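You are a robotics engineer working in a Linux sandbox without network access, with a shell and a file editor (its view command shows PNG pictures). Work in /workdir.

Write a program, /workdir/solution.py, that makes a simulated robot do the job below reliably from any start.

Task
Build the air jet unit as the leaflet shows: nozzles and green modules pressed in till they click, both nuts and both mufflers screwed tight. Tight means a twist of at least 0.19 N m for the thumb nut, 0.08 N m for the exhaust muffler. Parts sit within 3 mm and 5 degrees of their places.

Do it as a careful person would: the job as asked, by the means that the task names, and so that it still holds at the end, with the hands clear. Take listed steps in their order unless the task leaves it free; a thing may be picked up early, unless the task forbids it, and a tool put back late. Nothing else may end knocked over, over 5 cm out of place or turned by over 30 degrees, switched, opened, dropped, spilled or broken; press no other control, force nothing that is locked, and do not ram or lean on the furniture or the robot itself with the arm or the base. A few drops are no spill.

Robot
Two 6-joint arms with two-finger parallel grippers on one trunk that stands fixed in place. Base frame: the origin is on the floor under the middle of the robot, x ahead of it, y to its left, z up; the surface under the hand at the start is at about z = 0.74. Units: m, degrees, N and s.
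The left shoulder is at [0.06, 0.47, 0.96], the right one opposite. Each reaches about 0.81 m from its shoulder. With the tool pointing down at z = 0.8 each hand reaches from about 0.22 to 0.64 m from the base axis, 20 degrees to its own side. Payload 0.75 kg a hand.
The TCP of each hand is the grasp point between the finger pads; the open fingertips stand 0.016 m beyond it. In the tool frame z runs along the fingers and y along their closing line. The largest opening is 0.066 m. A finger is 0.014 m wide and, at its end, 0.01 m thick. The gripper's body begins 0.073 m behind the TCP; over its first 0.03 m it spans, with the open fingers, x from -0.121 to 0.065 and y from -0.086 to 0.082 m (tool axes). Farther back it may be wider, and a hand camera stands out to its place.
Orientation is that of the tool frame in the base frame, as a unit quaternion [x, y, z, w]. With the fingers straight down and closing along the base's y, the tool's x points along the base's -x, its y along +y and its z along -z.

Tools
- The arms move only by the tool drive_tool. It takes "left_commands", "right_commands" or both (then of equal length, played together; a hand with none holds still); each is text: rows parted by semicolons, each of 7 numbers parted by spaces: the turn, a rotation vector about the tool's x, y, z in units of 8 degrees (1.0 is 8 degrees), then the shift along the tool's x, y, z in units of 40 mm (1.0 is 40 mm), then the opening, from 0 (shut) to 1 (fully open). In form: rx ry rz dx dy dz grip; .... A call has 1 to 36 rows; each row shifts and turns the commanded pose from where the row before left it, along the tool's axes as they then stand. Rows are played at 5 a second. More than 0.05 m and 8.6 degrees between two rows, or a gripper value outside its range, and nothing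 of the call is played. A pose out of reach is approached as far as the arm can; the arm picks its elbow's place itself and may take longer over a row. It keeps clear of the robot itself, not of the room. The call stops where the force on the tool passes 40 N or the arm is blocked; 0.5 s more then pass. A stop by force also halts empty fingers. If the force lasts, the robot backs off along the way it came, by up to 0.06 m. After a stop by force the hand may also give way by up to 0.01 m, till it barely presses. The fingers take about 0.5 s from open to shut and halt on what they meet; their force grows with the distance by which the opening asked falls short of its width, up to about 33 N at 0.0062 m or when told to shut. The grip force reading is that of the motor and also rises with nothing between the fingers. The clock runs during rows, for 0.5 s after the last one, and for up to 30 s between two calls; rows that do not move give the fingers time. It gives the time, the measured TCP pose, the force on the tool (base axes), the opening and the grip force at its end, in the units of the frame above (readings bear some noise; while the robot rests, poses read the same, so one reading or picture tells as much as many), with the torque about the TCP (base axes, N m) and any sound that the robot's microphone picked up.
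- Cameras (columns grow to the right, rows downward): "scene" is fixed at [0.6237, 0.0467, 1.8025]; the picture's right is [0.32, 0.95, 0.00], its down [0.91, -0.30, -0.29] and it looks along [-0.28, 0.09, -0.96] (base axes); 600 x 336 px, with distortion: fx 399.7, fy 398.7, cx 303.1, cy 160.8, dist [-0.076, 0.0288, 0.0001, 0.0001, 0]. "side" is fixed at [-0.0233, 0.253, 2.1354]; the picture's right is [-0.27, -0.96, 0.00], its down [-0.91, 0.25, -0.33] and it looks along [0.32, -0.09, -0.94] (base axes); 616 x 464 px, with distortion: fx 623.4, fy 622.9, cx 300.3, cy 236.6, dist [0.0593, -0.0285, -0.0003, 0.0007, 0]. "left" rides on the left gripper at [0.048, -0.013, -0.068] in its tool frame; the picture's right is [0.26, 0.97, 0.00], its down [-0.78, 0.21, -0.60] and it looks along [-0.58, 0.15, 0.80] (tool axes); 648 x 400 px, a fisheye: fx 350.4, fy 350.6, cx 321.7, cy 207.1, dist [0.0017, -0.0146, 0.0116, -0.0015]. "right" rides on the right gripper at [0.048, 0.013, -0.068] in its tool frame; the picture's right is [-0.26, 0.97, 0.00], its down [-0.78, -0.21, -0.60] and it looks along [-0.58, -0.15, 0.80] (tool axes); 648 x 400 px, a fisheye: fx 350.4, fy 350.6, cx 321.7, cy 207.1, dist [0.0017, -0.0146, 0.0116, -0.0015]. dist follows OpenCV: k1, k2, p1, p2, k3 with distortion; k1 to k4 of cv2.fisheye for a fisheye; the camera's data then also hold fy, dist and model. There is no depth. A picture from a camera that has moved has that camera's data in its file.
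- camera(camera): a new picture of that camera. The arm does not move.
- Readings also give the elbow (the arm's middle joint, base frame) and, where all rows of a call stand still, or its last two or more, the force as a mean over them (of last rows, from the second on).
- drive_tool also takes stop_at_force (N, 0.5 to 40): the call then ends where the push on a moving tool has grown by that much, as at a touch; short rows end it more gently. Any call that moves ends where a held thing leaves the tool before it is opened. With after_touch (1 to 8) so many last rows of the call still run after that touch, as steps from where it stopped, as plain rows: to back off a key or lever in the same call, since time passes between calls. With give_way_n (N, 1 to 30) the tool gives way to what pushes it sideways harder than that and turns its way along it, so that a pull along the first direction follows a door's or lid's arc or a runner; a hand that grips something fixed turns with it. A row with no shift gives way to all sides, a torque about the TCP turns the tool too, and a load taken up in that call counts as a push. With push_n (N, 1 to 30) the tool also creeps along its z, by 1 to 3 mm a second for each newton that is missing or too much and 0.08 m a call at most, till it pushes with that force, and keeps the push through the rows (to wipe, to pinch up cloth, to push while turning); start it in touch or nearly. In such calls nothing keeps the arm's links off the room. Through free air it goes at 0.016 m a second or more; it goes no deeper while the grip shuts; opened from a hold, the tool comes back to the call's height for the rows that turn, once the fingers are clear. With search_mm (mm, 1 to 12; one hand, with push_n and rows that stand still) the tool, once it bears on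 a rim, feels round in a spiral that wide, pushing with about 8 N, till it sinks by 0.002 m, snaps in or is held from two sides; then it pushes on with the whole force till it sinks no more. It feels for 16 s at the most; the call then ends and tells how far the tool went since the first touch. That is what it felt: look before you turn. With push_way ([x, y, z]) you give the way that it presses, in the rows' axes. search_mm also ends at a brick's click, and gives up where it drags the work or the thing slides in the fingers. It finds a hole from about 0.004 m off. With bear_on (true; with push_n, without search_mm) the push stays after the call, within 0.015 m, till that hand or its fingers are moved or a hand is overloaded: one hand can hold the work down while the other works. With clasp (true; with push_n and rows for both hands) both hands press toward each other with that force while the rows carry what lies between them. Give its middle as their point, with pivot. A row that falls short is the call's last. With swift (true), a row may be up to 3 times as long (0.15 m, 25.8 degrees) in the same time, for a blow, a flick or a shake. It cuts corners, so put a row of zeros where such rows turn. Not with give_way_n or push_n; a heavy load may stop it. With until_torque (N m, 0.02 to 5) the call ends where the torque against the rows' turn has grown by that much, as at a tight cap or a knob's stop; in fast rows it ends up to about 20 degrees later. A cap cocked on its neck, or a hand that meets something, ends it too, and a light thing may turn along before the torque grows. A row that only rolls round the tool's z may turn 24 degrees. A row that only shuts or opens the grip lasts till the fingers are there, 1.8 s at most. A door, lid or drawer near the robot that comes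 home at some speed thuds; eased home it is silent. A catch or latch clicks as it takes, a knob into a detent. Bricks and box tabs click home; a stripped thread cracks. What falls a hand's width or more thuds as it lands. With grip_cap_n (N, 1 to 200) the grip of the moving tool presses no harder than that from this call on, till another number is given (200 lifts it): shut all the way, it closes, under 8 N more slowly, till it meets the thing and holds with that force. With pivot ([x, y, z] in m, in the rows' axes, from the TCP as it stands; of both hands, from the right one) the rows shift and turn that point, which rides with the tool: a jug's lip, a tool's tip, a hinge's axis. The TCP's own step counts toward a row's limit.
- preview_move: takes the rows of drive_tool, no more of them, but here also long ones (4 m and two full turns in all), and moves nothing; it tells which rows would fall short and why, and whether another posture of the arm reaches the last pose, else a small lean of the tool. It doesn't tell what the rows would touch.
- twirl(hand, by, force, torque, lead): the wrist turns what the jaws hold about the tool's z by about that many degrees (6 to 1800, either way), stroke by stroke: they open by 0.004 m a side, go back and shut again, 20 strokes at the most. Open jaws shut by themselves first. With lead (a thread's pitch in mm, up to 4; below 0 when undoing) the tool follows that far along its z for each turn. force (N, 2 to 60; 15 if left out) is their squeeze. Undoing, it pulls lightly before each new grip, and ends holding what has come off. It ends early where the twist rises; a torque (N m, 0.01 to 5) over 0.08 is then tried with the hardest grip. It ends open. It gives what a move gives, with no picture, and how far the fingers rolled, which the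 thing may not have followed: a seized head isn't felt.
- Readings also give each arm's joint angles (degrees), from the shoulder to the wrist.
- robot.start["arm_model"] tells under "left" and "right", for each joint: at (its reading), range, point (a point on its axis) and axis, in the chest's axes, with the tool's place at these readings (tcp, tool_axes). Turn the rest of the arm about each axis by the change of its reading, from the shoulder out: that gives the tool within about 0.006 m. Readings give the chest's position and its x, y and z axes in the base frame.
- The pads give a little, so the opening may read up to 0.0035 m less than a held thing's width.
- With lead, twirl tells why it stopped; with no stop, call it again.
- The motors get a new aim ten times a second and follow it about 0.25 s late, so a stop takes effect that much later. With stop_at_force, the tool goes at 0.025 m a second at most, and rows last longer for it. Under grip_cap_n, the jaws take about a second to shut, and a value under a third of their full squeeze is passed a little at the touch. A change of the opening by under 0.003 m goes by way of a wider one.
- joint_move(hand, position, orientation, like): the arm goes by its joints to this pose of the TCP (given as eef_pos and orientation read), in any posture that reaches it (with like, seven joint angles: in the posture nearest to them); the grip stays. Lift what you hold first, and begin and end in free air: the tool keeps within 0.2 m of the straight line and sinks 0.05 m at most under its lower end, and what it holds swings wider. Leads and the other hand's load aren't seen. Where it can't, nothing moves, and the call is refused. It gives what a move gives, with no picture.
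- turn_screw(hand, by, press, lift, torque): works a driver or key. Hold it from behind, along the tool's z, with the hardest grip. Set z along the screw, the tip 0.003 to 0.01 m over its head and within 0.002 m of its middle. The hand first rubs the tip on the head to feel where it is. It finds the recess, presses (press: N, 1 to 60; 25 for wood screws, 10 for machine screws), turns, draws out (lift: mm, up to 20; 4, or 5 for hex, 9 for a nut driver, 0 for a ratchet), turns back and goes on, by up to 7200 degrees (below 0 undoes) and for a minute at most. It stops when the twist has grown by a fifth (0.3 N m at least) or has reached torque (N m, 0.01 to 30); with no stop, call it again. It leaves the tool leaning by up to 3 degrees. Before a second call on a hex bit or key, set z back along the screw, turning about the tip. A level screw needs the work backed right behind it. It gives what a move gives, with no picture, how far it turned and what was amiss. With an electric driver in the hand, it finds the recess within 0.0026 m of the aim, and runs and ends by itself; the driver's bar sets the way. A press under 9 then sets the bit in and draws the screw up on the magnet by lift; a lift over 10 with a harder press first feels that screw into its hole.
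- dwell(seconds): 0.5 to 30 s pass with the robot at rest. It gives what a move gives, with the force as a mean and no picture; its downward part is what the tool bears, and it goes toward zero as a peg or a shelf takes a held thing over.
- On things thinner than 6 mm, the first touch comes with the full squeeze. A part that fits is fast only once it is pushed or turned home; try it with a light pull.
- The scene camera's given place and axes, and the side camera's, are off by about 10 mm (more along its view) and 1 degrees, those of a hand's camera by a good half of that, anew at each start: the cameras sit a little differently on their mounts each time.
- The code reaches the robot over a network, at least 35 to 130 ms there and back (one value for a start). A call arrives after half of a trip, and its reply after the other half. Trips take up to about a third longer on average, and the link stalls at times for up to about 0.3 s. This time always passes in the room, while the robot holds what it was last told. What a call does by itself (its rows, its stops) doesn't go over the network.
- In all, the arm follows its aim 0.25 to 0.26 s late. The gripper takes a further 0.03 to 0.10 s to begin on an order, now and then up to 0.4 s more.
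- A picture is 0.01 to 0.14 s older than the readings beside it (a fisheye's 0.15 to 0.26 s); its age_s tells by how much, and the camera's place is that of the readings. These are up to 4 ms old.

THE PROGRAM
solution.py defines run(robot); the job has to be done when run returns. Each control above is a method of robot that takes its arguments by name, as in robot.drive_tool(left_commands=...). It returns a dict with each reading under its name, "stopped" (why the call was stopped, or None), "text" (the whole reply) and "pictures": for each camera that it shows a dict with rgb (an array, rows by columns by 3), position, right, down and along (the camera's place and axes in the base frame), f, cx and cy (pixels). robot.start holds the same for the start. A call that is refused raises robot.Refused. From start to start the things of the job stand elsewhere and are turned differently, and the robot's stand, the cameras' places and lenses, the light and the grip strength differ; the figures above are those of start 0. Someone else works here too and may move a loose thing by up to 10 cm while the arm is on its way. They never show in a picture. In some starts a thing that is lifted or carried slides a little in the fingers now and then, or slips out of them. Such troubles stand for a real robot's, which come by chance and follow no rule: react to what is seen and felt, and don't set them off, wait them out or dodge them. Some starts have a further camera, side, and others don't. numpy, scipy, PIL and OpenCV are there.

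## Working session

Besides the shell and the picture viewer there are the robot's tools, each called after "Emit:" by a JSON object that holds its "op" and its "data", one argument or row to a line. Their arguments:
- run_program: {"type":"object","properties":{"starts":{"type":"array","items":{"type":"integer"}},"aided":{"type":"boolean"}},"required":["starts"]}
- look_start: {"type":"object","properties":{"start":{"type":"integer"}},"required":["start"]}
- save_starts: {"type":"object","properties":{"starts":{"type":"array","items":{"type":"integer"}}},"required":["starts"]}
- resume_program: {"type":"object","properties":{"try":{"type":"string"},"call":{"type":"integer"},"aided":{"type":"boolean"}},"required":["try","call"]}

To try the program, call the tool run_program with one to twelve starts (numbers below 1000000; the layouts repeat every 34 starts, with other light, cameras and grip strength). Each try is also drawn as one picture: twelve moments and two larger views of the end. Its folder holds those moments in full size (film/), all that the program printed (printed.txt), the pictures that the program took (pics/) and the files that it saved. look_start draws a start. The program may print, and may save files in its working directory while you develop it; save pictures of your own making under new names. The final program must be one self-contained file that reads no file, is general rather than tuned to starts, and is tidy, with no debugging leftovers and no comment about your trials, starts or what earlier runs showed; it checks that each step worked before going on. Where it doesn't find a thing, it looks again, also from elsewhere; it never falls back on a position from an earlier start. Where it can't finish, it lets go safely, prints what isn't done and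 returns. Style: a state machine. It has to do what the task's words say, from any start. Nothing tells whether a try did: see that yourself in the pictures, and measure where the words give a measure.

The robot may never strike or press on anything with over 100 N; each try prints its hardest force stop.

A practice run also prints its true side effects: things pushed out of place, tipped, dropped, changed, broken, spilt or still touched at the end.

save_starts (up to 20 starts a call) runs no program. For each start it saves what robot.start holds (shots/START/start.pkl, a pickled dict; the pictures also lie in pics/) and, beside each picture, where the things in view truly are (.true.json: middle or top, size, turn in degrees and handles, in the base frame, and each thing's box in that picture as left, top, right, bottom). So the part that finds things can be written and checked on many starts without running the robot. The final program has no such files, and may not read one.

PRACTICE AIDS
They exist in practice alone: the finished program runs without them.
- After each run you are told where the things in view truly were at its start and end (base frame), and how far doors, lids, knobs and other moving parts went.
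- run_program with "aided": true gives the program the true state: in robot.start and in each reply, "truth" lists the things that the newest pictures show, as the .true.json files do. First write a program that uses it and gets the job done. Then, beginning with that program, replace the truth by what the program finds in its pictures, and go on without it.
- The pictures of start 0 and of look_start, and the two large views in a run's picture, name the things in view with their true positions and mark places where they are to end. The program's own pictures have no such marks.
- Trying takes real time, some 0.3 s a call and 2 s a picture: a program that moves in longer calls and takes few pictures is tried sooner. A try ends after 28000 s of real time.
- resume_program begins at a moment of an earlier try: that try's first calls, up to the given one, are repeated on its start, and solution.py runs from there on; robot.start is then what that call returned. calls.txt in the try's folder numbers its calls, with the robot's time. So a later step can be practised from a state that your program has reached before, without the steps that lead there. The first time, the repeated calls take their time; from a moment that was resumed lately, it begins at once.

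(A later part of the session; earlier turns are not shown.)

```bash
cd /workdir && cat src/head.txt src/a_geom.py src/b_vision.py src/c_kin.py
```

```text
"""Builds the air jet unit: nozzles, valves, clamp bar, thumb nuts, driver modules, mufflers.

The parts are found by their colours and placed by laying their known shapes on the hand cameras' pictures.
The same fits tell the arms' joint errors. A part that the seating hand can't reach is passed on by way of the table.
"""
from _dev import *  # DEV
import itertools
import math
from collections import namedtuple

import cv2
import numpy as np
from scipy.spatial.transform import Rotation

MM = 1e-3
DEG = math.pi / 180
UP = np.array([0.0, 0.0, 1.0])
TABLE = 0.74


# ------------------------------------------------------------------ poses

def pose(at=(0, 0, 0), turn=None):
    """A 4 x 4 pose from a place and a rotation matrix."""
    T = np.eye(4)
    T[:3, 3] = at
    if turn is not None:
        T[:3, :3] = turn
    return T


def spin(vector):
    return cv2.Rodrigues(np.asarray(vector, float))[0]


def spin_vector(R):
    return Rotation.from_matrix(R[:3, :3]).as_rotvec()


def flat(x=0.0, y=0.0, z=0.0, yaw=0.0):
    return pose((x, y, z), spin(UP * yaw))


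def inv(T):
    return pose(-T[:3, :3].T @ T[:3, 3], T[:3, :3].T)


def apply(T, points):
    return np.asarray(points, float) @ T[:3, :3].T + T[:3, 3]


def nudge(step):
    """The pose of a small step: three shifts, then a rotation vector."""
    return pose(step[:3], spin(step[3:]))


def step_of(T):
    return np.r_[T[:3, 3], spin_vector(T)]


def shifted(T, by):
    return pose(by) @ T


def yaw_of(T):
    return math.atan2(T[1, 0] - T[0, 1], T[0, 0] + T[1, 1])


def lean_of(T):
    return math.acos(np.clip(T[2, 2], -1, 1))


def upright(T):
    return lean_of(T) < 10 * DEG


def lattice(x, y, z, step):
    x, y = (np.linspace(*ends, math.ceil((ends[1] - ends[0]) / step) + 1) for ends in (x, y))
    return np.stack(np.meshgrid(x, y, [z]), -1).reshape(-1, 3)


def wrap(angle, period=2 * math.pi):
    return (angle + period / 2) % period - period / 2


def unit(v):
    return v / (np.linalg.norm(v, axis=-1, keepdims=True) + 1e-12)


def norm(v):
    return float(np.linalg.norm(v))


# ----------------------------------------------------------------- solids

class Solid:
    """A convex solid spanned between two polygons, with points along its edges."""

    def __init__(self, low, high, paint, traced=True):
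        low, high = np.array(low, float), np.array(high, float)
        n = len(low)
        nxt = np.roll(np.arange(n), -1)
        self.paint, self.traced = paint, traced
        self.corners = np.vstack([low, high])
        self.middle = self.corners.mean(0)
        self.radius = np.linalg.norm(self.corners - self.middle, axis=1).max()
        caps = [np.cross(ring - ring.mean(0), ring[nxt] - ring.mean(0)).sum(0) for ring in (low, high)]
        normals = unit(1e6 * np.vstack([np.cross(high[nxt] - low, high - low[nxt]), caps]))
        on_face = np.vstack([(low + high + low[nxt] + high[nxt]) / 4, low.mean(0), high.mean(0)])
        normals *= np.sign(((on_face - self.middle) * normals).sum(1))[:, None]
        self.normals, self.offsets = normals, (on_face * normals).sum(1)
        edges = []
        for i, j in enumerate(nxt):
            edges += [(low[i], low[j], i, n), (high[i], high[j], i, n + 1), (low[j], high[j], i, j)]
        points, ways, faces = [], [], []
        for a, b, face, other in edges:
            length = norm(b - a)
            if length > 0.2 * MM:
                count = math.ceil(length / (1.2 * MM))
                points += [a + (b - a) * (k + 0.5) / count for k in range(count)]
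                ways += [(b - a) / length] * count
                faces += [(face, other)] * count
        self.points, self.ways, self.faces = np.array(points), np.array(ways), np.array(faces)

    def outline(self, eye):
        """Points of the silhouette seen from eye, with their tangents and outward directions."""
        facing = self.normals @ eye > self.offsets
        keep = facing[self.faces[:, 0]] != facing[self.faces[:, 1]]
        return self.points[keep], self.ways[keep], self.normals[self.faces[keep]].sum(1)

    def hit(self, eye, rays):
        """How far each ray runs till it enters the solid; inf where it misses."""
        depth = np.full(len(rays), np.inf)
        to = self.middle - eye
        near = np.flatnonzero(to @ to - (rays @ to) ** 2 < self.radius ** 2)
        if len(near):
            slope = rays[near] @ self.normals.T
            t = (self.offsets - self.normals @ eye) / np.where(np.abs(slope) < 1e-12, 1e-12, slope)
            enter = np.where(slope < 0, t, -np.inf).max(1)
            leave = np.where(slope >= 0, t, np.inf).min(1)
            depth[near] = np.where((enter < leave) & (enter > 0), enter, np.inf)
        return depth

    def distance(self, points):
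        """A lower bound of each point's distance from the solid, below zero inside."""
        return (points @ self.normals.T - self.offsets).max(1)


def box(x, y, z0, z1, size_x, size_y, paint, traced=True):
    """A box, given in millimetres."""
    ring = np.array([[-1, -1], [1, -1], [1, 1], [-1, 1]]) * [size_x / 2, size_y / 2] + [x, y]
    return Solid(np.c_[ring, [z0] * 4] * MM, np.c_[ring, [z1] * 4] * MM, paint, traced)


def rod(x, y, z0, z1, across, paint, top=None, traced=True):
    """An upright cylinder, or a cone where the top's diameter is given, in millimetres."""
    angles = np.arange(20) * math.pi / 10
    ring = np.c_[np.cos(angles), np.sin(angles)] * 0.504
    return Solid(np.c_[ring * across + [x, y], [z0] * 20] * MM,
                 np.c_[ring * (top or across) + [x, y], [z1] * 20] * MM, paint, traced)


def dot(x, y, z, across, paint, traced=True):
    return rod(x, y, z, z + 0.05, across, paint, traced=traced)
from a_geom import *


# --------------------------------------------------------------- pictures

PAINTS = {name: np.array(rgb) for name, rgb in dict(
    grey=(0.60, 0.60, 0.60), dark=(0.20, 0.20, 0.20), white=(0.68, 0.68, 0.68),
    brass=(0.55, 0.42, 0.15), orange=(0.58, 0.28, 0.14), red=(0.66, 0.24, 0.22),
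    green=(0.20, 0.50, 0.28), blue=(0.20, 0.34, 0.60), finger=(0.18, 0.18, 0.18)).items()}


def contrast(inside, outside):
    """Colour weights under which the step from one paint to the other measures 1."""
    step = PAINTS[inside] - PAINTS.get(outside, PAINTS[inside])
    hue = step - step.mean()
    if norm(step) < 0.2:
        return np.zeros(3)
    weights = hue + step.mean() * (0.1 if norm(hue) > 0.1 else 1.0)
    return weights / (weights @ step)


CONTRAST = np.array([[contrast(a, b) for b in [*PAINTS, None]] for a in PAINTS])
BRIGHTNESS = np.array([rgb.mean() for rgb in PAINTS.values()])
PAINT_INDEX = {name: k for k, name in enumerate([*PAINTS, None])}


class Picture:
    """One picture, balanced so that the table is a neutral grey, with its lens."""

    def __init__(self, shot):
        rgb = shot["rgb"].astype(np.float32)
        self.size = np.array(rgb.shape[1::-1])
        self.marks = []  # DEV
        self.focal = np.array([shot["f"], shot.get("fy", shot["f"])])
        self.centre = np.array([shot["cx"], shot["cy"]])
        self.fisheye = shot.get("model") == "fisheye"
        dist = np.r_[np.ravel(shot.get("dist", [])), np.zeros(5)]
        self.bend = dist[:4] if self.fisheye else np.r_[dist[:2], dist[4], 0]
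        self.given = pose(shot["position"], np.c_[shot["right"], shot["down"], shot["along"]])
        self.given[:3, :3] = Rotation.from_matrix(self.given[:3, :3]).as_matrix()
        few = rgb[::4, ::4].reshape(-1, 3)
        if not self.fisheye:
            ahead = self.project(apply(inv(self.given), lattice((0.3, 0.58), (-0.2, 0.45), TABLE, 0.01)))
            few = rgb[tuple(ahead[self.inside(ahead)].astype(int).T[::-1])]
        level = few.mean(1)
        plain = (np.ptp(few, axis=1) < 0.3 * level) & (level > 0.55 * np.percentile(level, 90)) & (level < 240)
        grey = np.median(few[plain] if plain.sum() > 50 else few, axis=0)
        self.rgb = rgb * (0.6 / np.maximum(grey, 20)).astype(np.float32)

    def stretch(self, r):
        s = np.minimum(r * r, 2.0)
        return 1 + s * (self.bend[0] + s * (self.bend[1] + s * (self.bend[2] + s * self.bend[3])))

    def project(self, points):
        """Pixels of points given in the camera's frame."""
        off = np.hypot(points[..., 0], points[..., 1]) + 1e-12
        r = np.arctan2(off, points[..., 2]) if self.fisheye else off / np.maximum(points[..., 2], 1e-3)
        return points[..., :2] * (r * self.stretch(r) / off)[..., None] * self.focal + self.centre

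    def rays(self, pixels):
        """Unit rays, in the camera's frame, through pixels."""
        q = (np.asarray(pixels, float) - self.centre) / self.focal
        seen = np.linalg.norm(q, axis=-1) + 1e-12
        r = seen
        for _ in range(4):
            r = seen / self.stretch(r)
        angle = r if self.fisheye else np.arctan(r)
        return np.concatenate([q * (np.sin(angle) / seen)[..., None], np.cos(angle)[..., None]], -1)

    def inside(self, pixels, margin=3):
        return ((pixels >= margin) & (pixels <= self.size - 1 - margin)).all(-1)

    def sample(self, pixels):
        """Colours at an array of pixels with two leading dimensions."""
        return cv2.remap(self.rgb, pixels.astype(np.float32), None, cv2.INTER_LINEAR, borderMode=cv2.BORDER_REPLICATE)

    def slopes(self, blur):
        """Colour gradients at that blur, scaled so that a clean step of 1 measures about 1."""
        soft = cv2.GaussianBlur(self.rgb, (0, 0), blur)
        gain = 2.5 * math.hypot(blur, 1.2) / 8
        return np.dstack([cv2.Sobel(soft, -1, 1, 0), cv2.Sobel(soft, -1, 0, 1)]) * gain


Body = namedtuple("Body", "solids at")
Fit = namedtuple("Fit", "step spread score count")


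def first_hits(bodies, eye, rays):
    """For each ray the depth and the paint of what it meets first, the table by default."""
    depth = np.full(len(rays), np.inf)
    paint = np.full(len(rays), PAINT_INDEX["grey"])
    for solids, at in bodies:
        local_eye, local_rays = apply(inv(at), eye), rays @ at[:3, :3]
        for solid in solids:
            d = solid.hit(local_eye, local_rays)
            nearer = d < depth
            depth[nearer], paint[nearer] = d[nearer], PAINT_INDEX[solid.paint]
    return depth, paint


class Outline:
    """The colour edges that some bodies should show in a picture, once moved by a step about a pivot."""

    def __init__(self, picture, camera, bodies, others, pivot, step, gap=3.0):
        self.picture, self.pivot = picture, inv(camera) @ pivot
        move = pivot @ nudge(step) @ inv(pivot)
        bodies = [Body(solids, move @ at) for solids, at in bodies]
        eye = camera[:3, 3]
        found = [(np.zeros((0, 3)),) * 3 + (np.zeros(0, int),)]
        for solids, at in bodies:
            local_eye = apply(inv(at), eye)
            for solid in solids:
                if solid.traced:
                    p, way, out = solid.outline(local_eye)
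                    found.append((apply(at, p), way @ at[:3, :3].T, out @ at[:3, :3].T,
                                  np.full(len(p), PAINT_INDEX[solid.paint])))
        points, ways, outs, paints = (np.concatenate(part) for part in zip(*found))
        pixels, ahead, outside = (picture.project(apply(inv(camera), points + d * 1e-4)) for d in (0, ways, outs))
        normals = unit(ahead - pixels)[:, ::-1] * [1, -1]
        normals *= np.sign(((outside - pixels) * normals).sum(1))[:, None]
        keep = np.flatnonzero(picture.inside(pixels, 4))
        cell = (np.floor(pixels[keep] / gap) @ [1, 1000] * 10 + paints[keep]) * 2 + (normals[keep] @ [0.6, 0.8] > 0)
        keep = keep[np.unique(cell, return_index=True)[1]]
        points, pixels, normals, paints = points[keep], pixels[keep], normals[keep], paints[keep]
        probes = np.vstack([pixels - normals * 1.2, pixels + normals * 0.5, pixels + normals * 2.5])
        depth, paint = first_hits([*bodies, *others], eye, picture.rays(probes) @ camera[:3, :3].T)
        depth, paint = depth.reshape(3, -1), paint.reshape(3, -1)
        far = np.linalg.norm(points - eye, axis=1)
        weights = CONTRAST[paints, paint[1]]
        keep = ((paint[0] == paints) & (paint[1] == paint[2]) & (depth.min(0) > far - 12 * MM)
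                & (depth[1] > far - 1.5 * MM) & weights.any(1))
        self.points = apply(inv(move @ pivot), points[keep])
        self.normals, self.weights = normals[keep], weights[keep]
        self.brightness = (BRIGHTNESS[paints[keep]] + BRIGHTNESS[paint[1, keep]]) / 2

    def pixels(self, step):
        return self.picture.project(apply(self.pivot @ nudge(step), self.points))

    def linear(self, step):
        """The pixels after a step, and their derivatives by that step."""
        at = [self.pixels(step + d) for d in np.vstack([np.zeros(6), np.eye(6) * 1e-5])]
        return at[0], np.stack([(a - at[0]) * 1e5 for a in at[1:]], -1)

    def scan(self, step, spread):
        """The best step on a grid of those shifts along x and y and turns about z that the spread allows."""
        some = slice(None, None, max(1, len(self.points) // 160))
        probe = (self.normals[some, :, None] * self.weights[some, None, :]).reshape(-1, 6).astype(np.float32)
        slope = np.abs(self.linear(step)[1][some])
        sigma = np.sqrt(np.diag(spread))
        reach, turn = 2.5 * sigma[:2].max(), 2.5 * sigma[5]
        per_metre = np.median(slope[:, :, :2].max((1, 2)))
        per_radian = np.percentile(slope[:, :, 5].max(1), 80)
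        if max(reach * per_metre, turn * per_radian) < 6:
            return step
        blur = max(1.5, reach * per_metre / 16)
        slopes = self.picture.slopes(blur)
        shifts = np.linspace(-reach, reach, 2 * math.ceil(reach * per_metre / blur / 1.3) + 1)
        turns = np.linspace(-turn, turn, 2 * min(10, int(turn * per_radian / blur / 2 + 0.5)) + 1)
        grid = np.stack(np.meshgrid(shifts, shifts, [0.0]), -1).reshape(-1, 3)
        best = (-np.inf, step)
        for yaw in turns - turns.mean():
            turned = step + [0, 0, 0, 0, 0, yaw]
            pixels = self.picture.project(apply(self.pivot, apply(nudge(turned), self.points[some]) + grid[:, None]))
            u, v = np.moveaxis(np.clip(np.rint(pixels), 0, self.picture.size - 1).astype(int), -1, 0)
            strength = -np.einsum("hnk,nk->hn", slopes[v, u], probe) * self.picture.inside(pixels)
            score = np.clip(strength, -0.2, 0.6).mean(1)
            score -= 0.004 * (((grid / sigma[:3]) ** 2).sum(1) + (yaw / sigma[5]) ** 2)
            k = score.argmax()
            if score[k] > best[0]:
                best = (score[k], turned + np.r_[grid[k], 0, 0, 0])
        return best[1]

    def edges(self, step, reach):
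        """Along each normal: how far off the likeliest edge lies, how strong it is, and how a step moves it."""
        pixels, slope = self.linear(step)
        run = np.arange(-reach - 2.0, reach + 2.01, 0.5)
        line = pixels[:, None] + self.normals[:, None] * run[:, None]
        side = (self.normals[:, ::-1] * [1, -1])[:, None]
        colours = sum(self.picture.sample(line + side * k) for k in (-1, 0, 1)) / 3
        shadow = np.clip(colours.mean((1, 2)) / self.brightness, 0.35, 1.0)
        level = np.einsum("nsk,nk->ns", colours, self.weights / shadow[:, None])
        drop = (level[:, :-6] + level[:, 1:-5] - level[:, 5:-1] - level[:, 6:]) * 0.7
        run = run[3:-3]
        mid = drop[:, 1:-1]
        peaks = np.where((mid >= drop[:, :-2]) & (mid > drop[:, 2:]), mid, 0)
        k = (np.minimum(peaks, 1.0) * np.exp(-0.5 * (run[1:-1] / reach) ** 2)).argmax(1)
        rows = np.arange(len(k))
        before, peak, after = drop[rows, k], drop[rows, k + 1], drop[rows, k + 2]
        fine = np.clip(0.5 * (after - before) / np.maximum(2 * peak - before - after, 1e-6), -1, 1)
        strength = peaks[rows, k] * self.picture.inside(pixels)
        return run[k + 1] + 0.5 * fine, strength, np.einsum("nk,nkj->nj", self.normals, slope)


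def weakest_share(ways, found):
    """The share of the edges that were found, among those that face the worst way: a bar's sides alone don't place it."""
    some, every = (rows.T @ rows + 2 * np.eye(3) for rows in (ways[found], ways))
    return np.linalg.eigvals(np.linalg.solve(every, some)).real.min()


def match(picture, camera, bodies, others, pivot, spread, start=np.zeros(6), search=True):
    """The step about the pivot that lays the bodies best on the picture; spread is its covariance beforehand."""
    step, prior = np.array(start, float), np.linalg.inv(spread)
    traced_at = None
    for reach in (0, 8, 5, 3, 2.5) if search else (5, 3, 2.5):
        if traced_at is None or np.abs(outline.pixels(step) - outline.pixels(traced_at)).max() > 6:
            outline, traced_at = Outline(picture, camera, bodies, others, pivot, step), step
        if len(outline.points) < 8:
            return Fit(step, spread, 0.0, 0)
        if not reach:
            step = outline.scan(step, spread)
            continue
        offset, strength, slope = outline.edges(step, reach)
        trust = np.clip((strength - 0.12) / 0.4, 0, 1)
        change = np.zeros(6)
        for scale in (1.0, 0.6, 0.4, 0.3, 0.3):
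            weight = trust / (1 + ((offset - slope @ change) / (scale * reach)) ** 2) ** 2 / 2
            known = slope.T @ (slope * weight[:, None]) + prior
            change = np.linalg.solve(known, slope.T @ (weight * offset) - prior @ step)
        step = step + change
    good = (np.abs(offset - slope @ change) < 1.3) & (strength > 0.2)
    picture.marks.append((outline.pixels(step), good))  # DEV
    share = min(good.mean(), 2 * weakest_share(unit(slope[:, :3]), good))
    return Fit(step, np.linalg.inv(known), float(share), int(good.sum()))


def spread_of(shift, turn):
    """A step's covariance from its likely shifts (mm) and turns (degrees), one or three of each."""
    return np.diag(np.r_[np.broadcast_to(shift, 3) * MM, np.broadcast_to(turn, 3) * DEG] ** 2)
from b_vision import *


# ------------------------------------------------------------- kinematics

SIDES = {"left": 1, "right": -1}
UPPER_ARM = np.array([0.0595, 0.0, 0.3])
FOREARM, WRIST_TO_TCP = 0.3, 0.1997
LONGEST = 0.601
TOOL_DOWN = np.diag([-1.0, 1.0, -1.0])
FLANGE = np.array([[0.0, 0.0, 1.0], [0.0, 1.0, 0.0], [-1.0, 0.0, 0.0]])


def about(axis, angle):
    return spin(np.eye(3)[axis] * angle)


def forward(shoulder, q):
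    """The tool's pose for six joint angles, each counted right-handed along the arm."""
    R = about(2, q[0]) @ about(1, q[1])
    elbow = shoulder + R @ UPPER_ARM
    R = R @ about(1, q[2])
    wrist = elbow + R[:, 0] * FOREARM
    R = R @ about(0, q[3]) @ about(1, q[4]) @ about(0, q[5]) @ FLANGE
    return pose(wrist + R[:, 2] * WRIST_TO_TCP, R)


def wrist_of(T):
    return T[..., :3, 3] - T[..., :3, 2] * WRIST_TO_TCP


def span_of(shoulder, T):
    """The wrist's distance from the shoulder."""
    return np.linalg.norm(wrist_of(T) - shoulder, axis=-1)


def inverse(shoulder, T):
    """The elbow-up joint angles for a tool pose, or for an array of them."""
    x, y, z = np.moveaxis(wrist_of(T) - shoulder, -1, 0)
    span, upper, crank = span_of(shoulder, T), norm(UPPER_ARM), math.atan2(UPPER_ARM[2], UPPER_ARM[0])
    lift = np.arccos(np.clip((upper ** 2 + span ** 2 - FOREARM ** 2) / (2 * upper * span), -1, 1))
    bend = np.arccos(np.clip((span ** 2 - upper ** 2 - FOREARM ** 2) / (2 * upper * FOREARM), -1, 1))
    q0, q1, q2 = np.arctan2(y, x), crank - lift - np.arctan2(z, np.hypot(x, y)), bend - crank
    c, s, level, down = np.cos(q0), np.sin(q0), np.cos(q1 + q2), np.sin(q1 + q2)
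    forearm = np.stack([c * level, s * level, -down, -s, c, 0 * c, c * down, s * down, level], -1)
    W = forearm.reshape(*c.shape, 3, 3) @ T[..., :3, :3] @ FLANGE.T
    return np.stack([q0, q1, q2, np.arctan2(W[..., 1, 0], -W[..., 2, 0]), np.arccos(np.clip(W[..., 0, 0], -1, 1)),
                     np.arctan2(W[..., 0, 1], W[..., 0, 2])], -1)


def within_reach(shoulder, T):
    """The pose, drawn toward the shoulder as far as it has to be."""
    out = wrist_of(T) - shoulder
    spare = math.sqrt(max(LONGEST ** 2 - out[2] ** 2, 0.01)) - norm(out[:2])
    return shifted(T, unit(out * [1, 1, 0]) * min(spare, 0))


def lean_and_roll(shoulder, T):
    """A tool's attitude in the arm's plane: its lean from straight down, and its roll."""
    out = T[:3, 3] - shoulder
    R = about(2, -math.atan2(out[1], out[0])) @ T[:3, :3] @ TOOL_DOWN
    lean = unit(np.cross(UP, R[:, 2])) * lean_of(R)
    return np.r_[lean[:2], yaw_of(spin(-lean) @ R)]


def glide(shoulder, a, b, share):
    """A pose on the straight way from a to b, bent round the shoulder and clear of the wrist's end stop."""
    out = a[:3, 3] + (b[:3, 3] - a[:3, 3]) * share - shoulder
    out[:2] = unit(out[:2]) * max(norm(out[:2]), min(0.3, *(norm((T[:3, 3] - shoulder)[:2]) for T in (a, b))))
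    x, y, roll = lean_and_roll(shoulder, a) * (1 - share) + lean_and_roll(shoulder, b) * share
    return pose(shoulder + out, about(2, math.atan2(out[1], out[0])) @ spin([x, y, 0]) @ about(2, roll) @ TOOL_DOWN)


def row(step, grip):
    return " ".join("%.5f" % v for v in [*step[3:] / (8 * DEG), *step[:3] / 0.04, grip])
```

```bash
cd /workdir && cat src/d_hand.py src/e_parts.py src/f_world.py src/g_arm.py
```

```text
from c_kin import *


# ---------------------------------------------------------------- the hand

FULL_OPENING = 0.066
TIP_X, TIP_Z = 4.0, 16.0


def finger_slice(z, width, side, grow=0.0):
    """A finger's cross-section at a height z (mm) in the tool's frame."""
    back = TIP_Z - z
    x, half = TIP_X - 0.091 * back, 5.0 + 0.268 * back + grow
    inner = width / MM / 2 + 0.098 * back - grow
    outer = inner + 1.65 + 0.348 * back + 2 * grow
    rim = half + 0.018 * back
    return np.array([[x + half, inner, z], [x - half, inner, z], [x - rim, outer, z], [x + rim, outer, z]]) * [MM, side * MM, MM]


def finger_tips(width):
    """The fingers' ends, whose outline tells where the camera sits."""
    tips = [Solid(finger_slice(TIP_Z, width, side), finger_slice(-20, width, side), "finger") for side in (-1, 1)]
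    for tip in tips:
        real = tip.faces.max(1) < 5
        tip.points, tip.ways, tip.faces = tip.points[real], tip.ways[real], tip.faces[real]
    return tips


def finger_shades(width):
    """The fingers and their roots, a little oversize: what they may hide from the camera."""
    shades = []
    for side in (-1, 1):
        shades.append(Solid(finger_slice(TIP_Z + 0.5, width, side, 0.3), finger_slice(-60, width, side, 1.0), None))
        shades.append(box(-2, side * (width / MM / 2 + 28), -70, -27, 40, 36, None))
    return shades


def nominal_mount(side):
    along, right = unit(np.array([-0.5767, 0.153 * side, 0.8025])), np.array([0.256 * side, 0.9667, 0])
    right = unit(right - along * (right @ along))
    return pose((0.0477, -0.0126 * side, -0.0681), np.c_[right, np.cross(along, right), along])


def find_mount(mount, shots):
    """The camera's pose on the hand, from pictures of the fingers at several openings."""
    spread, pivot = spread_of(5, 0.3), pose(mount[:3, 3])
    prior = np.linalg.inv(spread)
    views = [(picture, mount, [Body(finger_tips(width), np.eye(4))], (), pivot) for picture, width in shots]
    guesses = [match(*view, spread, start=[0, 0, z, 0, 0, 0]) for view in views[:3] for z in (-0.008, 0, 0.008)]
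    step = max(guesses, key=lambda fit: fit.score * fit.count).step
    for reach in (14, 9, 6, 4, 3, 2.5, 2.5):
        offset, strength, slope = (np.concatenate(part) for part in
                                   zip(*(Outline(*view, step).edges(step, reach) for view in views)))
        weight = np.clip((strength - 0.12) / 0.4, 0, 1) / (1 + (offset / (0.5 * reach)) ** 2) ** 2
        step = step + np.linalg.solve(prior + slope.T @ (slope * weight[:, None]), slope.T @ (weight * offset) - prior @ step)
    return inv(pivot @ nudge(step) @ inv(pivot)) @ mount, float(np.mean((np.abs(offset) < 1) & (strength > 0.2)))
from d_hand import *


# -------------------------------------------------------------- the parts

PITCHES, STUDS, ROWS = (-63, -21, 21, 63), (-105, 105), (-69, -23, 23, 69)

# A part's frame lies in the middle of its foot; lengths are in millimetres, angles in degrees.
#   turns: after this turn it looks the same (0 if it is round)
#   tips:  how high on it the fingertips reach
#   holds: where it can be gripped: x, y, the tool's turn, the width there, a price
#   rim:   how far above its seat it first meets the manifold
#   entry: how far above its seat it comes to rest when it is lowered into the mouth
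#   twist: the torque that counts as tight (N m)
Kind = namedtuple("Kind", "name solids turns tips holds rim entry fastening twist", defaults=[None] * 6)

NOZZLE = Kind("nozzle", [rod(0, 0, 0, 10, 8, "orange"), rod(0, 0, 10, 26, 14, "orange"),
                         rod(0, 0, 26, 39, 14, "orange", top=6.2), dot(0, 0, 39, 3, "dark")],
              0, 14, [(0, 0, 0, 14, 0)], 9, 5.8, "click")
VALVE = Kind("valve", [box(0, 11.8, 0, 23.1, 23.8, 36, "blue"), box(0, -18, 0, 31.8, 23.1, 23.6, "dark"),
                       dot(0, -18.2, 33.4, 6.1, "red")],
             360, 8, [(0, 8, 90, 24, 0), (0, 8, -90, 24, 0), (0, 0, 0, 60, 1.5), (0, 0, 180, 60, 1.5)], 6, 0, "pins")
BAR = Kind("bar", [box(0, 0, 0, 10, 236.6, 17.9, "red"), *(dot(x, 0, 10, 7.6, "dark") for x in STUDS)],
           180, 4, [(x, 0, 0, 18, (x / 40) ** 2) for x in (0, -42, 42)], 22, 9, "studs")
NUT = Kind("nut", [rod(0, 0, 0, 6, 14, "brass"), rod(0, 0, 6, 16, 25.3, "brass"), *(dot(0, 0, z, 7, "dark") for z in (-0.05, 16))],
           0, 5, [(0, 0, 0, 26, 0)], 12, 5.8, "thread", 0.19)
MODULE = Kind("module", [box(0, 0, 0, 8, 12, 20, "dark"), box(0, 0, 8, 35.3, 19.1, 27.2, "green"),
                         dot(0, 0, 36, 3.6, "brass")],
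              180, 17, [(0, 0, 90, 20, 0), (0, 0, 0, 28, 0)], 7.3, 6, "click")
MUFFLER = Kind("muffler", [rod(0, 0, 0, 7, 9.6, "dark"), rod(0, 0, 7, 11.6, 17.8, "dark"),
                           rod(0, 0, 11.6, 35, 17, "white"), rod(0, 0, 35, 37, 17, "white", top=14)],
               0, 17, [(0, 0, 0, 17, 0)], 7, 3, "thread", 0.08)

MANIFOLD = Kind("manifold", [
    box(0, 0, 0, 22, 270, 150, "grey", traced=False), box(0, -53, 22, 30.2, 164, 34, "dark"),
    *(rod(x, 62, 22, 31, 14.6, "brass") for x in PITCHES), *(rod(x, 62, 31, 32.9, 13.8, "dark") for x in PITCHES),
    *(rod(x, -45, 22, 29.2, 17.6, "brass") for x in (-116, 116)), *(dot(x, -45, 29.2, 10.4, "dark") for x in (-116, 116)),
    *(dot(x, 18, 22.1, 8.8, "dark") for x in PITCHES), *(dot(x, 18, 22.2, 6.1, "grey") for x in PITCHES),
    *(rod(x, 18, 22, 67, 6, None, traced=False) for x in STUDS)], 360)
TRAY = Kind("tray", [
    box(-5, 0, 0, 13.9, 150, 180, "grey", traced=False), *(dot(50, y, 13.9, 10.6, "dark") for y in (-46, 46)),
    *(dot(0, y, 13.9, 9.2, "dark") for y in ROWS), *(box(-55, y, 13.9, 13.95, 21.4, 13.4, "dark") for y in ROWS)], 360)


def spot(x, y, z, yaw=0):
    return flat(x * MM, y * MM, z * MM, yaw * DEG)


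# Where the parts stand in the tray, and where they are to end on the manifold, in the leaflet's order.
TRAY_SEATS = [*((NOZZLE, spot(0, y, 4)) for y in ROWS), *((MODULE, spot(-55, y, 6, 90)) for y in ROWS),
              *((MUFFLER, spot(50, y, 7)) for y in (-46, 46))]
UNIT_SEATS = [*((NOZZLE, spot(x, 62, 24)) for x in PITCHES), *((VALVE, spot(x, 6, 22)) for x in PITCHES),
              (BAR, spot(0, 18, 45.3)), *((NUT, spot(x, 18, 55.1)) for x in STUDS),
              *((MODULE, spot(x, -53, 22.9)) for x in PITCHES), *((MUFFLER, spot(x, -45, 22.3)) for x in (-116, 116))]
# Flat corners of the manifold where a small part can stand while it changes hands.
UNIT_LEDGES = [spot(x, y, 22) for x in (-118, -100, 100, 118) for y in (56, -15)]
from e_parts import *


# ------------------------------------------------------ what is known of the bench

class Setback(Exception):
    """A step did not go as planned."""


class Hindered(Setback):
    """A hand could not do its work in the pose that was planned for it."""


class Belief:
    """A Kalman filter over the arms' joint errors and the places of the things."""

    def __init__(self):
        self.mean, self.spread = np.zeros(0), np.zeros((0, 0))

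    def add(self, sigma):
        index = np.arange(len(sigma)) + len(self.mean)
        self.mean, self.spread = np.pad(self.mean, (0, len(sigma))), np.pad(self.spread, (0, len(sigma)))
        self.loosen(index, sigma)
        return index

    def loosen(self, index, sigma):
        self.spread[index, index] += np.square(sigma)

    def doubt(self, index, sigma, keep=0.0):
        """Forgets all but a share of the certainty about some states."""
        self.spread[index] *= keep
        self.spread[:, index] *= keep
        self.loosen(index, np.multiply(sigma, math.sqrt(1 - keep ** 2)))

    def fade(self, index, sigma, keep):
        self.mean[index] *= keep
        self.doubt(index, sigma, keep)

    def forecast(self, measure, index, noise):
        """For a step that is a function of the states at index: its covariance, and the filter's gain."""
        slope = np.zeros((6, len(self.mean)))
        for k in index:
            changed = self.mean.copy()
            changed[k] += 1e-5
            slope[:, k] = measure(changed) * 1e5
        spread = slope @ self.spread @ slope.T + noise
        return spread, self.spread @ slope.T @ np.linalg.inv(spread)

    def learn(self, spread, gain, fit):
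        self.mean = self.mean + gain @ fit.step
        self.spread = self.spread - gain @ (spread - fit.spread) @ gain.T
        self.spread = (self.spread + self.spread.T) / 2


class Part:
    """One of the pieces to be fitted, with its pose on the thing that it belongs to."""

    def __init__(self, kind, at=np.eye(4)):
        self.kind, self.at, self.seated, self.snug = kind, at, False, False


class Thing:
    """What rests on the table in one piece: the manifold or the tray with their parts, or a single part."""

    def __init__(self, belief, kind, parts=None):
        self.belief, self.kind, self.index = belief, kind, belief.add(np.zeros(3))
        self.single, self.hard_to_see = parts is None, False
        self.solids, self.parts = ([], [Part(kind)]) if self.single else (kind.solids, parts)

    def put(self, at, shift, turn):
        """Takes it to be at that pose, give or take so many mm and degrees."""
        self.belief.mean[self.index] = at[0, 3], at[1, 3], yaw_of(at)
        self.belief.doubt(self.index, [shift * MM, shift * MM, turn * DEG])

    def loosen(self, shift, turn):
        self.belief.loosen(self.index, [shift * MM, shift * MM, turn * DEG])

    def at(self, mean=None):
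        x, y, yaw = (self.belief.mean if mean is None else mean)[self.index]
        return flat(x, y, TABLE, yaw)

    def bodies(self, at=None, but=None):
        at = self.at() if at is None else at
        return [Body(self.solids, at)] + [Body(part.kind.solids, at @ part.at) for part in self.parts if part is not but]


def corners_of(bodies):
    return np.vstack([apply(at, solid.corners) for solids, at in bodies for solid in solids])
from f_world import *


# ---------------------------------------------------------------- an arm

JOINT_ERROR = np.array([2.0, 1.5, 1.5, 2.5, 3.0, 3.0]) * DEG
WANDER = np.full(6, 0.12 * DEG)
STILL = np.zeros(6)


def lag(joints, way):
    """How far each joint's command must lead it, against weight and friction, to move it that way."""
    out = (about(1, joints[1]) @ (UPPER_ARM + about(1, joints[2])[:, 0] * FOREARM))[0] - 0.45
    sag = np.array([0.0, -1.03 - 2.74 * out, -0.5, 0.0, -0.05, 0.0])
    friction = np.array([0.27, 0.70 + 1.32 * out, 0.47, 0.19, 0.15, 0.3])
    return (sag + friction * way) * DEG


class Arm:
    """One arm, driven by true poses: it allows for the joints' errors and for their friction."""

    def __init__(self, robot, belief, name):
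        self.robot, self.belief, self.name, self.side = robot, belief, name, SIDES[name]
        start = robot.start
        self.shoulder = np.array(start["chest position"]) + np.array([0.06, 0.47 * self.side, 0]) @ start["chest axes"]
        self.errors, self.wander = belief.add(JOINT_ERROR), belief.add(WANDER)
        self.joints, self.load, self.grip = None, None, 1.0
        self.bias, self.stopped, self.snapped, self.failed_at = np.zeros(6), None, False, []
        self.note(start)
        self.aim = self.read
        self.mount = nominal_mount(self.side)
        self.given_mount = inv(self.read) @ Picture(start["pictures"][name]).given

    def note(self, reply):
        """Takes in the readings of a reply."""
        self.reply = reply
        self.read = pose(reply[self.name + "_eef_pos"], Rotation.from_quat(reply[self.name + "_orientation"]).as_matrix())
        self.width = reply[self.name + "_width"]
        self.twist = -float(np.array(reply[self.name + "_wrist_torque"]) @ self.read[:3, 2])
        self.force = np.array(reply[self.name + "_contact_force"])
        self.snapped |= any("heard" in line and ("snap" in line or "click" in line) for line in reply["text"].splitlines())
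        joints = inverse(self.shoulder, self.read)
        if self.joints is not None:
            self.belief.fade(self.wander, WANDER, math.exp(-0.05 - norm(joints - self.joints) / (15 * DEG)))
        self.joints = joints
        return reply

    def offsets(self, mean=None):
        mean = self.belief.mean if mean is None else mean
        return mean[self.errors] + mean[self.wander]

    def tool(self, mean=None):
        """Where the tool truly is."""
        return forward(self.shoulder, self.joints + self.offsets(mean))

    def camera(self, mean=None):
        return self.tool(mean) @ self.mount

    def shoot(self):
        picture = Picture(self.robot.camera(camera=self.name)["pictures"][self.name])
        self.joints = inverse(self.shoulder, picture.given @ inv(self.given_mount))
        shot(self, picture)  # DEV
        return picture

    def drive(self, steps, **options):
        """Plays steps of the commanded pose at the present opening; False if they were cut short."""
        for k in range(0, len(steps), 36):
            rows = ";".join(row(step, self.grip) for step in steps[k:k + 36])
            reply = self.note(self.robot.drive_tool(**{self.name + "_commands": rows}, **options))
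            for step in steps[k:k + 36]:
                self.aim = self.aim @ nudge(step)
            log("      J", self.robot.n, self.name[0], len(steps), self.joints / DEG, (inverse(self.shoulder, self.aim) - self.joints) / DEG, self.width / MM)  # DEV
            self.stopped = reply["stopped"]
            cut = bool(self.stopped) or "out of reach" in reply["text"]
            if cut or "push_n" in options:
                log("   STOP", self.name, self.force, extra(reply))  # DEV
                self.relax()
            if self.load and self.width < 4 * MM:
                raise Setback("the %s has left the fingers" % self.load.kind.name)
            if cut:
                return False
        return True

    def command(self, joints, way):
        """The pose to command so that the joints, moving that way, come to these angles."""
        return forward(self.shoulder, joints + lag(joints, way) + self.bias)

    def relax(self):
        """Commands the pose that the arm is in; after a stop or a push the commanded pose is not known."""
        self.aim = self.command(self.joints, 0)
        self.restate()

    def restate(self):
        """Commands the aim outright: over many rows the commanded pose strays from their sum."""
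        try:
            self.note(self.robot.joint_move(hand=self.name, like=self.reply[self.name + "_joint angles"],
                                            position=self.aim[:3, 3].tolist(),
                                            orientation=Rotation.from_matrix(self.aim[:3, :3]).as_quat().tolist()))
            log("      J", self.robot.n, self.name[0], 0, self.joints / DEG, (inverse(self.shoulder, self.aim) - self.joints) / DEG, self.width / MM)  # DEV
        except self.robot.Refused:
            log("   restate refused")  # DEV
            self.drive([STILL] * 2)

    def play(self, course, ways, rest=0, free=True, **options):
        """Drives the joints along a course of angles, each led by what it needs to move its way."""
        aim, steps = self.aim, []
        for joints, way in zip(course, ways):
            end = self.command(joints, way)
            step = step_of(inv(aim) @ end)
            for left in range(1 + int(max(norm(step[:3]) / 0.049, norm(step[3:]) / (8.5 * DEG))), 0, -1):
                steps.append(step_of(inv(aim) @ end) / left)
                aim = aim @ nudge(steps[-1])
        if not self.drive(steps + [STILL] * rest, **options):
            return False
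        if len(steps) > 10 and free:
            self.restate()
        if free:
            short = (course[-1] - self.joints) * (np.abs(ways[-1]) == 1)
            self.bias = np.clip(self.bias + 0.45 * short, -1.5 * DEG, 1.5 * DEG)
        return True

    def go(self, *targets, stride=0.035, **options):
        """Moves the tool in straight lines through true poses."""
        offsets, start, course = self.offsets(), self.tool(), [self.joints]
        for target in targets:
            turn = np.abs(inverse(self.shoulder, target) - inverse(self.shoulder, start))
            count = max(1, math.ceil(norm((target - start)[:3, 3]) / stride),
                        math.ceil(max(norm(spin_vector(inv(start) @ target)), abs(turn[5]) - abs(turn[0])) / (7.5 * DEG)))
            poses = [glide(self.shoulder, start, target, (k + 1) / count) for k in range(count)]
            course += [inverse(self.shoulder, within_reach(self.shoulder, T)) - offsets for T in poses]
            start = target
        ways, way = [], np.zeros(6)
        for move in np.diff(course, axis=0):
            way = np.where(np.abs(move) > 0.05 * DEG, np.sign(move), way)
            ways.append(way)
        return self.play(course, ways[:1] + ways, **options)

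    def move(self, *targets, **options):
        """Goes through free air."""
        if not self.go(*targets, **options):
            raise Hindered("the %s hand was stopped on its way" % self.name)

    def miss(self, target, point=(0, 0, 0)):
        """How far a point of the tool, and the tool's attitude, are from a target, in the base frame."""
        tool = self.tool()
        return np.r_[apply(target, point) - apply(tool, point), spin_vector(target @ inv(tool))]

    def settle(self, target, point=(0, 0, 0), within=(0.8, 1.5, 0.7), tries=5):
        """Creeps to a true pose till it misses by less than so many mm sideways, mm upward and degrees of roll.

        The stiff big joints go first; the last millimetres are left to the wrist.
        """
        target = within_reach(self.shoulder, target)
        for k in range(tries + 1):
            miss = self.miss(target, point)
            short = inverse(self.shoulder, target) - self.offsets() - self.joints
            wrist_miss = wrist_of(target) - wrist_of(self.tool())
            coarse = norm(wrist_miss[:2]) > 3 * MM or abs(miss[2]) > within[1] * MM
            if not coarse and norm(miss[:2]) < within[0] * MM and abs(miss[5]) < within[2] * DEG:
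                log("   settled", k, miss[:3] / MM, miss[3:] / DEG)  # DEV
                return True
            if k == tries:
                log("   unsettled", miss[:3] / MM, miss[3:] / DEG)  # DEV
                return False
            if coarse:
                way = np.where(np.abs(short) > 0.08 * DEG, np.sign(short), 0)
            else:
                tool, joints = self.tool(), self.joints + self.offsets()
                turned = [forward(self.shoulder, joints + np.eye(6)[j] * 1e-5) for j in (3, 4, 5)]
                slope = np.array([[*(apply(T, point) - apply(tool, point))[:2], spin_vector(T @ inv(tool))[2]] for T in turned])
                short = np.r_[0, 0, 0, np.linalg.solve(slope.T * 1e5, miss[[0, 1, 5]])]
                way = np.r_[0, 0.6, 0, np.where(np.abs(short[3:]) > 0.05 * DEG, np.sign(short[3:]), 0)]
            if not self.play([self.joints + short], [way], rest=1):
                return False

    def set_opening(self, width):
        """The opening, in mm, that the next rows ask for."""
        self.grip = float(np.clip(width * MM / FULL_OPENING, 0, 1))

    def open_to(self, width):
        self.load = None
        self.set_opening(width)
        self.drive([STILL] * 2)

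    def shut_on(self, width, **options):
        """Shuts the fingers; True if they hold something of that width."""
        self.set_opening(0)
        self.drive([STILL], **options)
        log("   shut", self.width / MM, self.reply[self.name + "_finger_force"], self.force)  # DEV
        return width - 4.5 < self.width / MM < width + 2.5

    def load_at(self):
        return self.tool() @ self.load.at

    def shades(self):
        """The bodies on this hand that hide others from its camera."""
        fingers = Body(finger_shades(self.width), self.tool())
        return [fingers, Body(self.load.kind.solids, self.load_at())] if self.load else [fingers]
```

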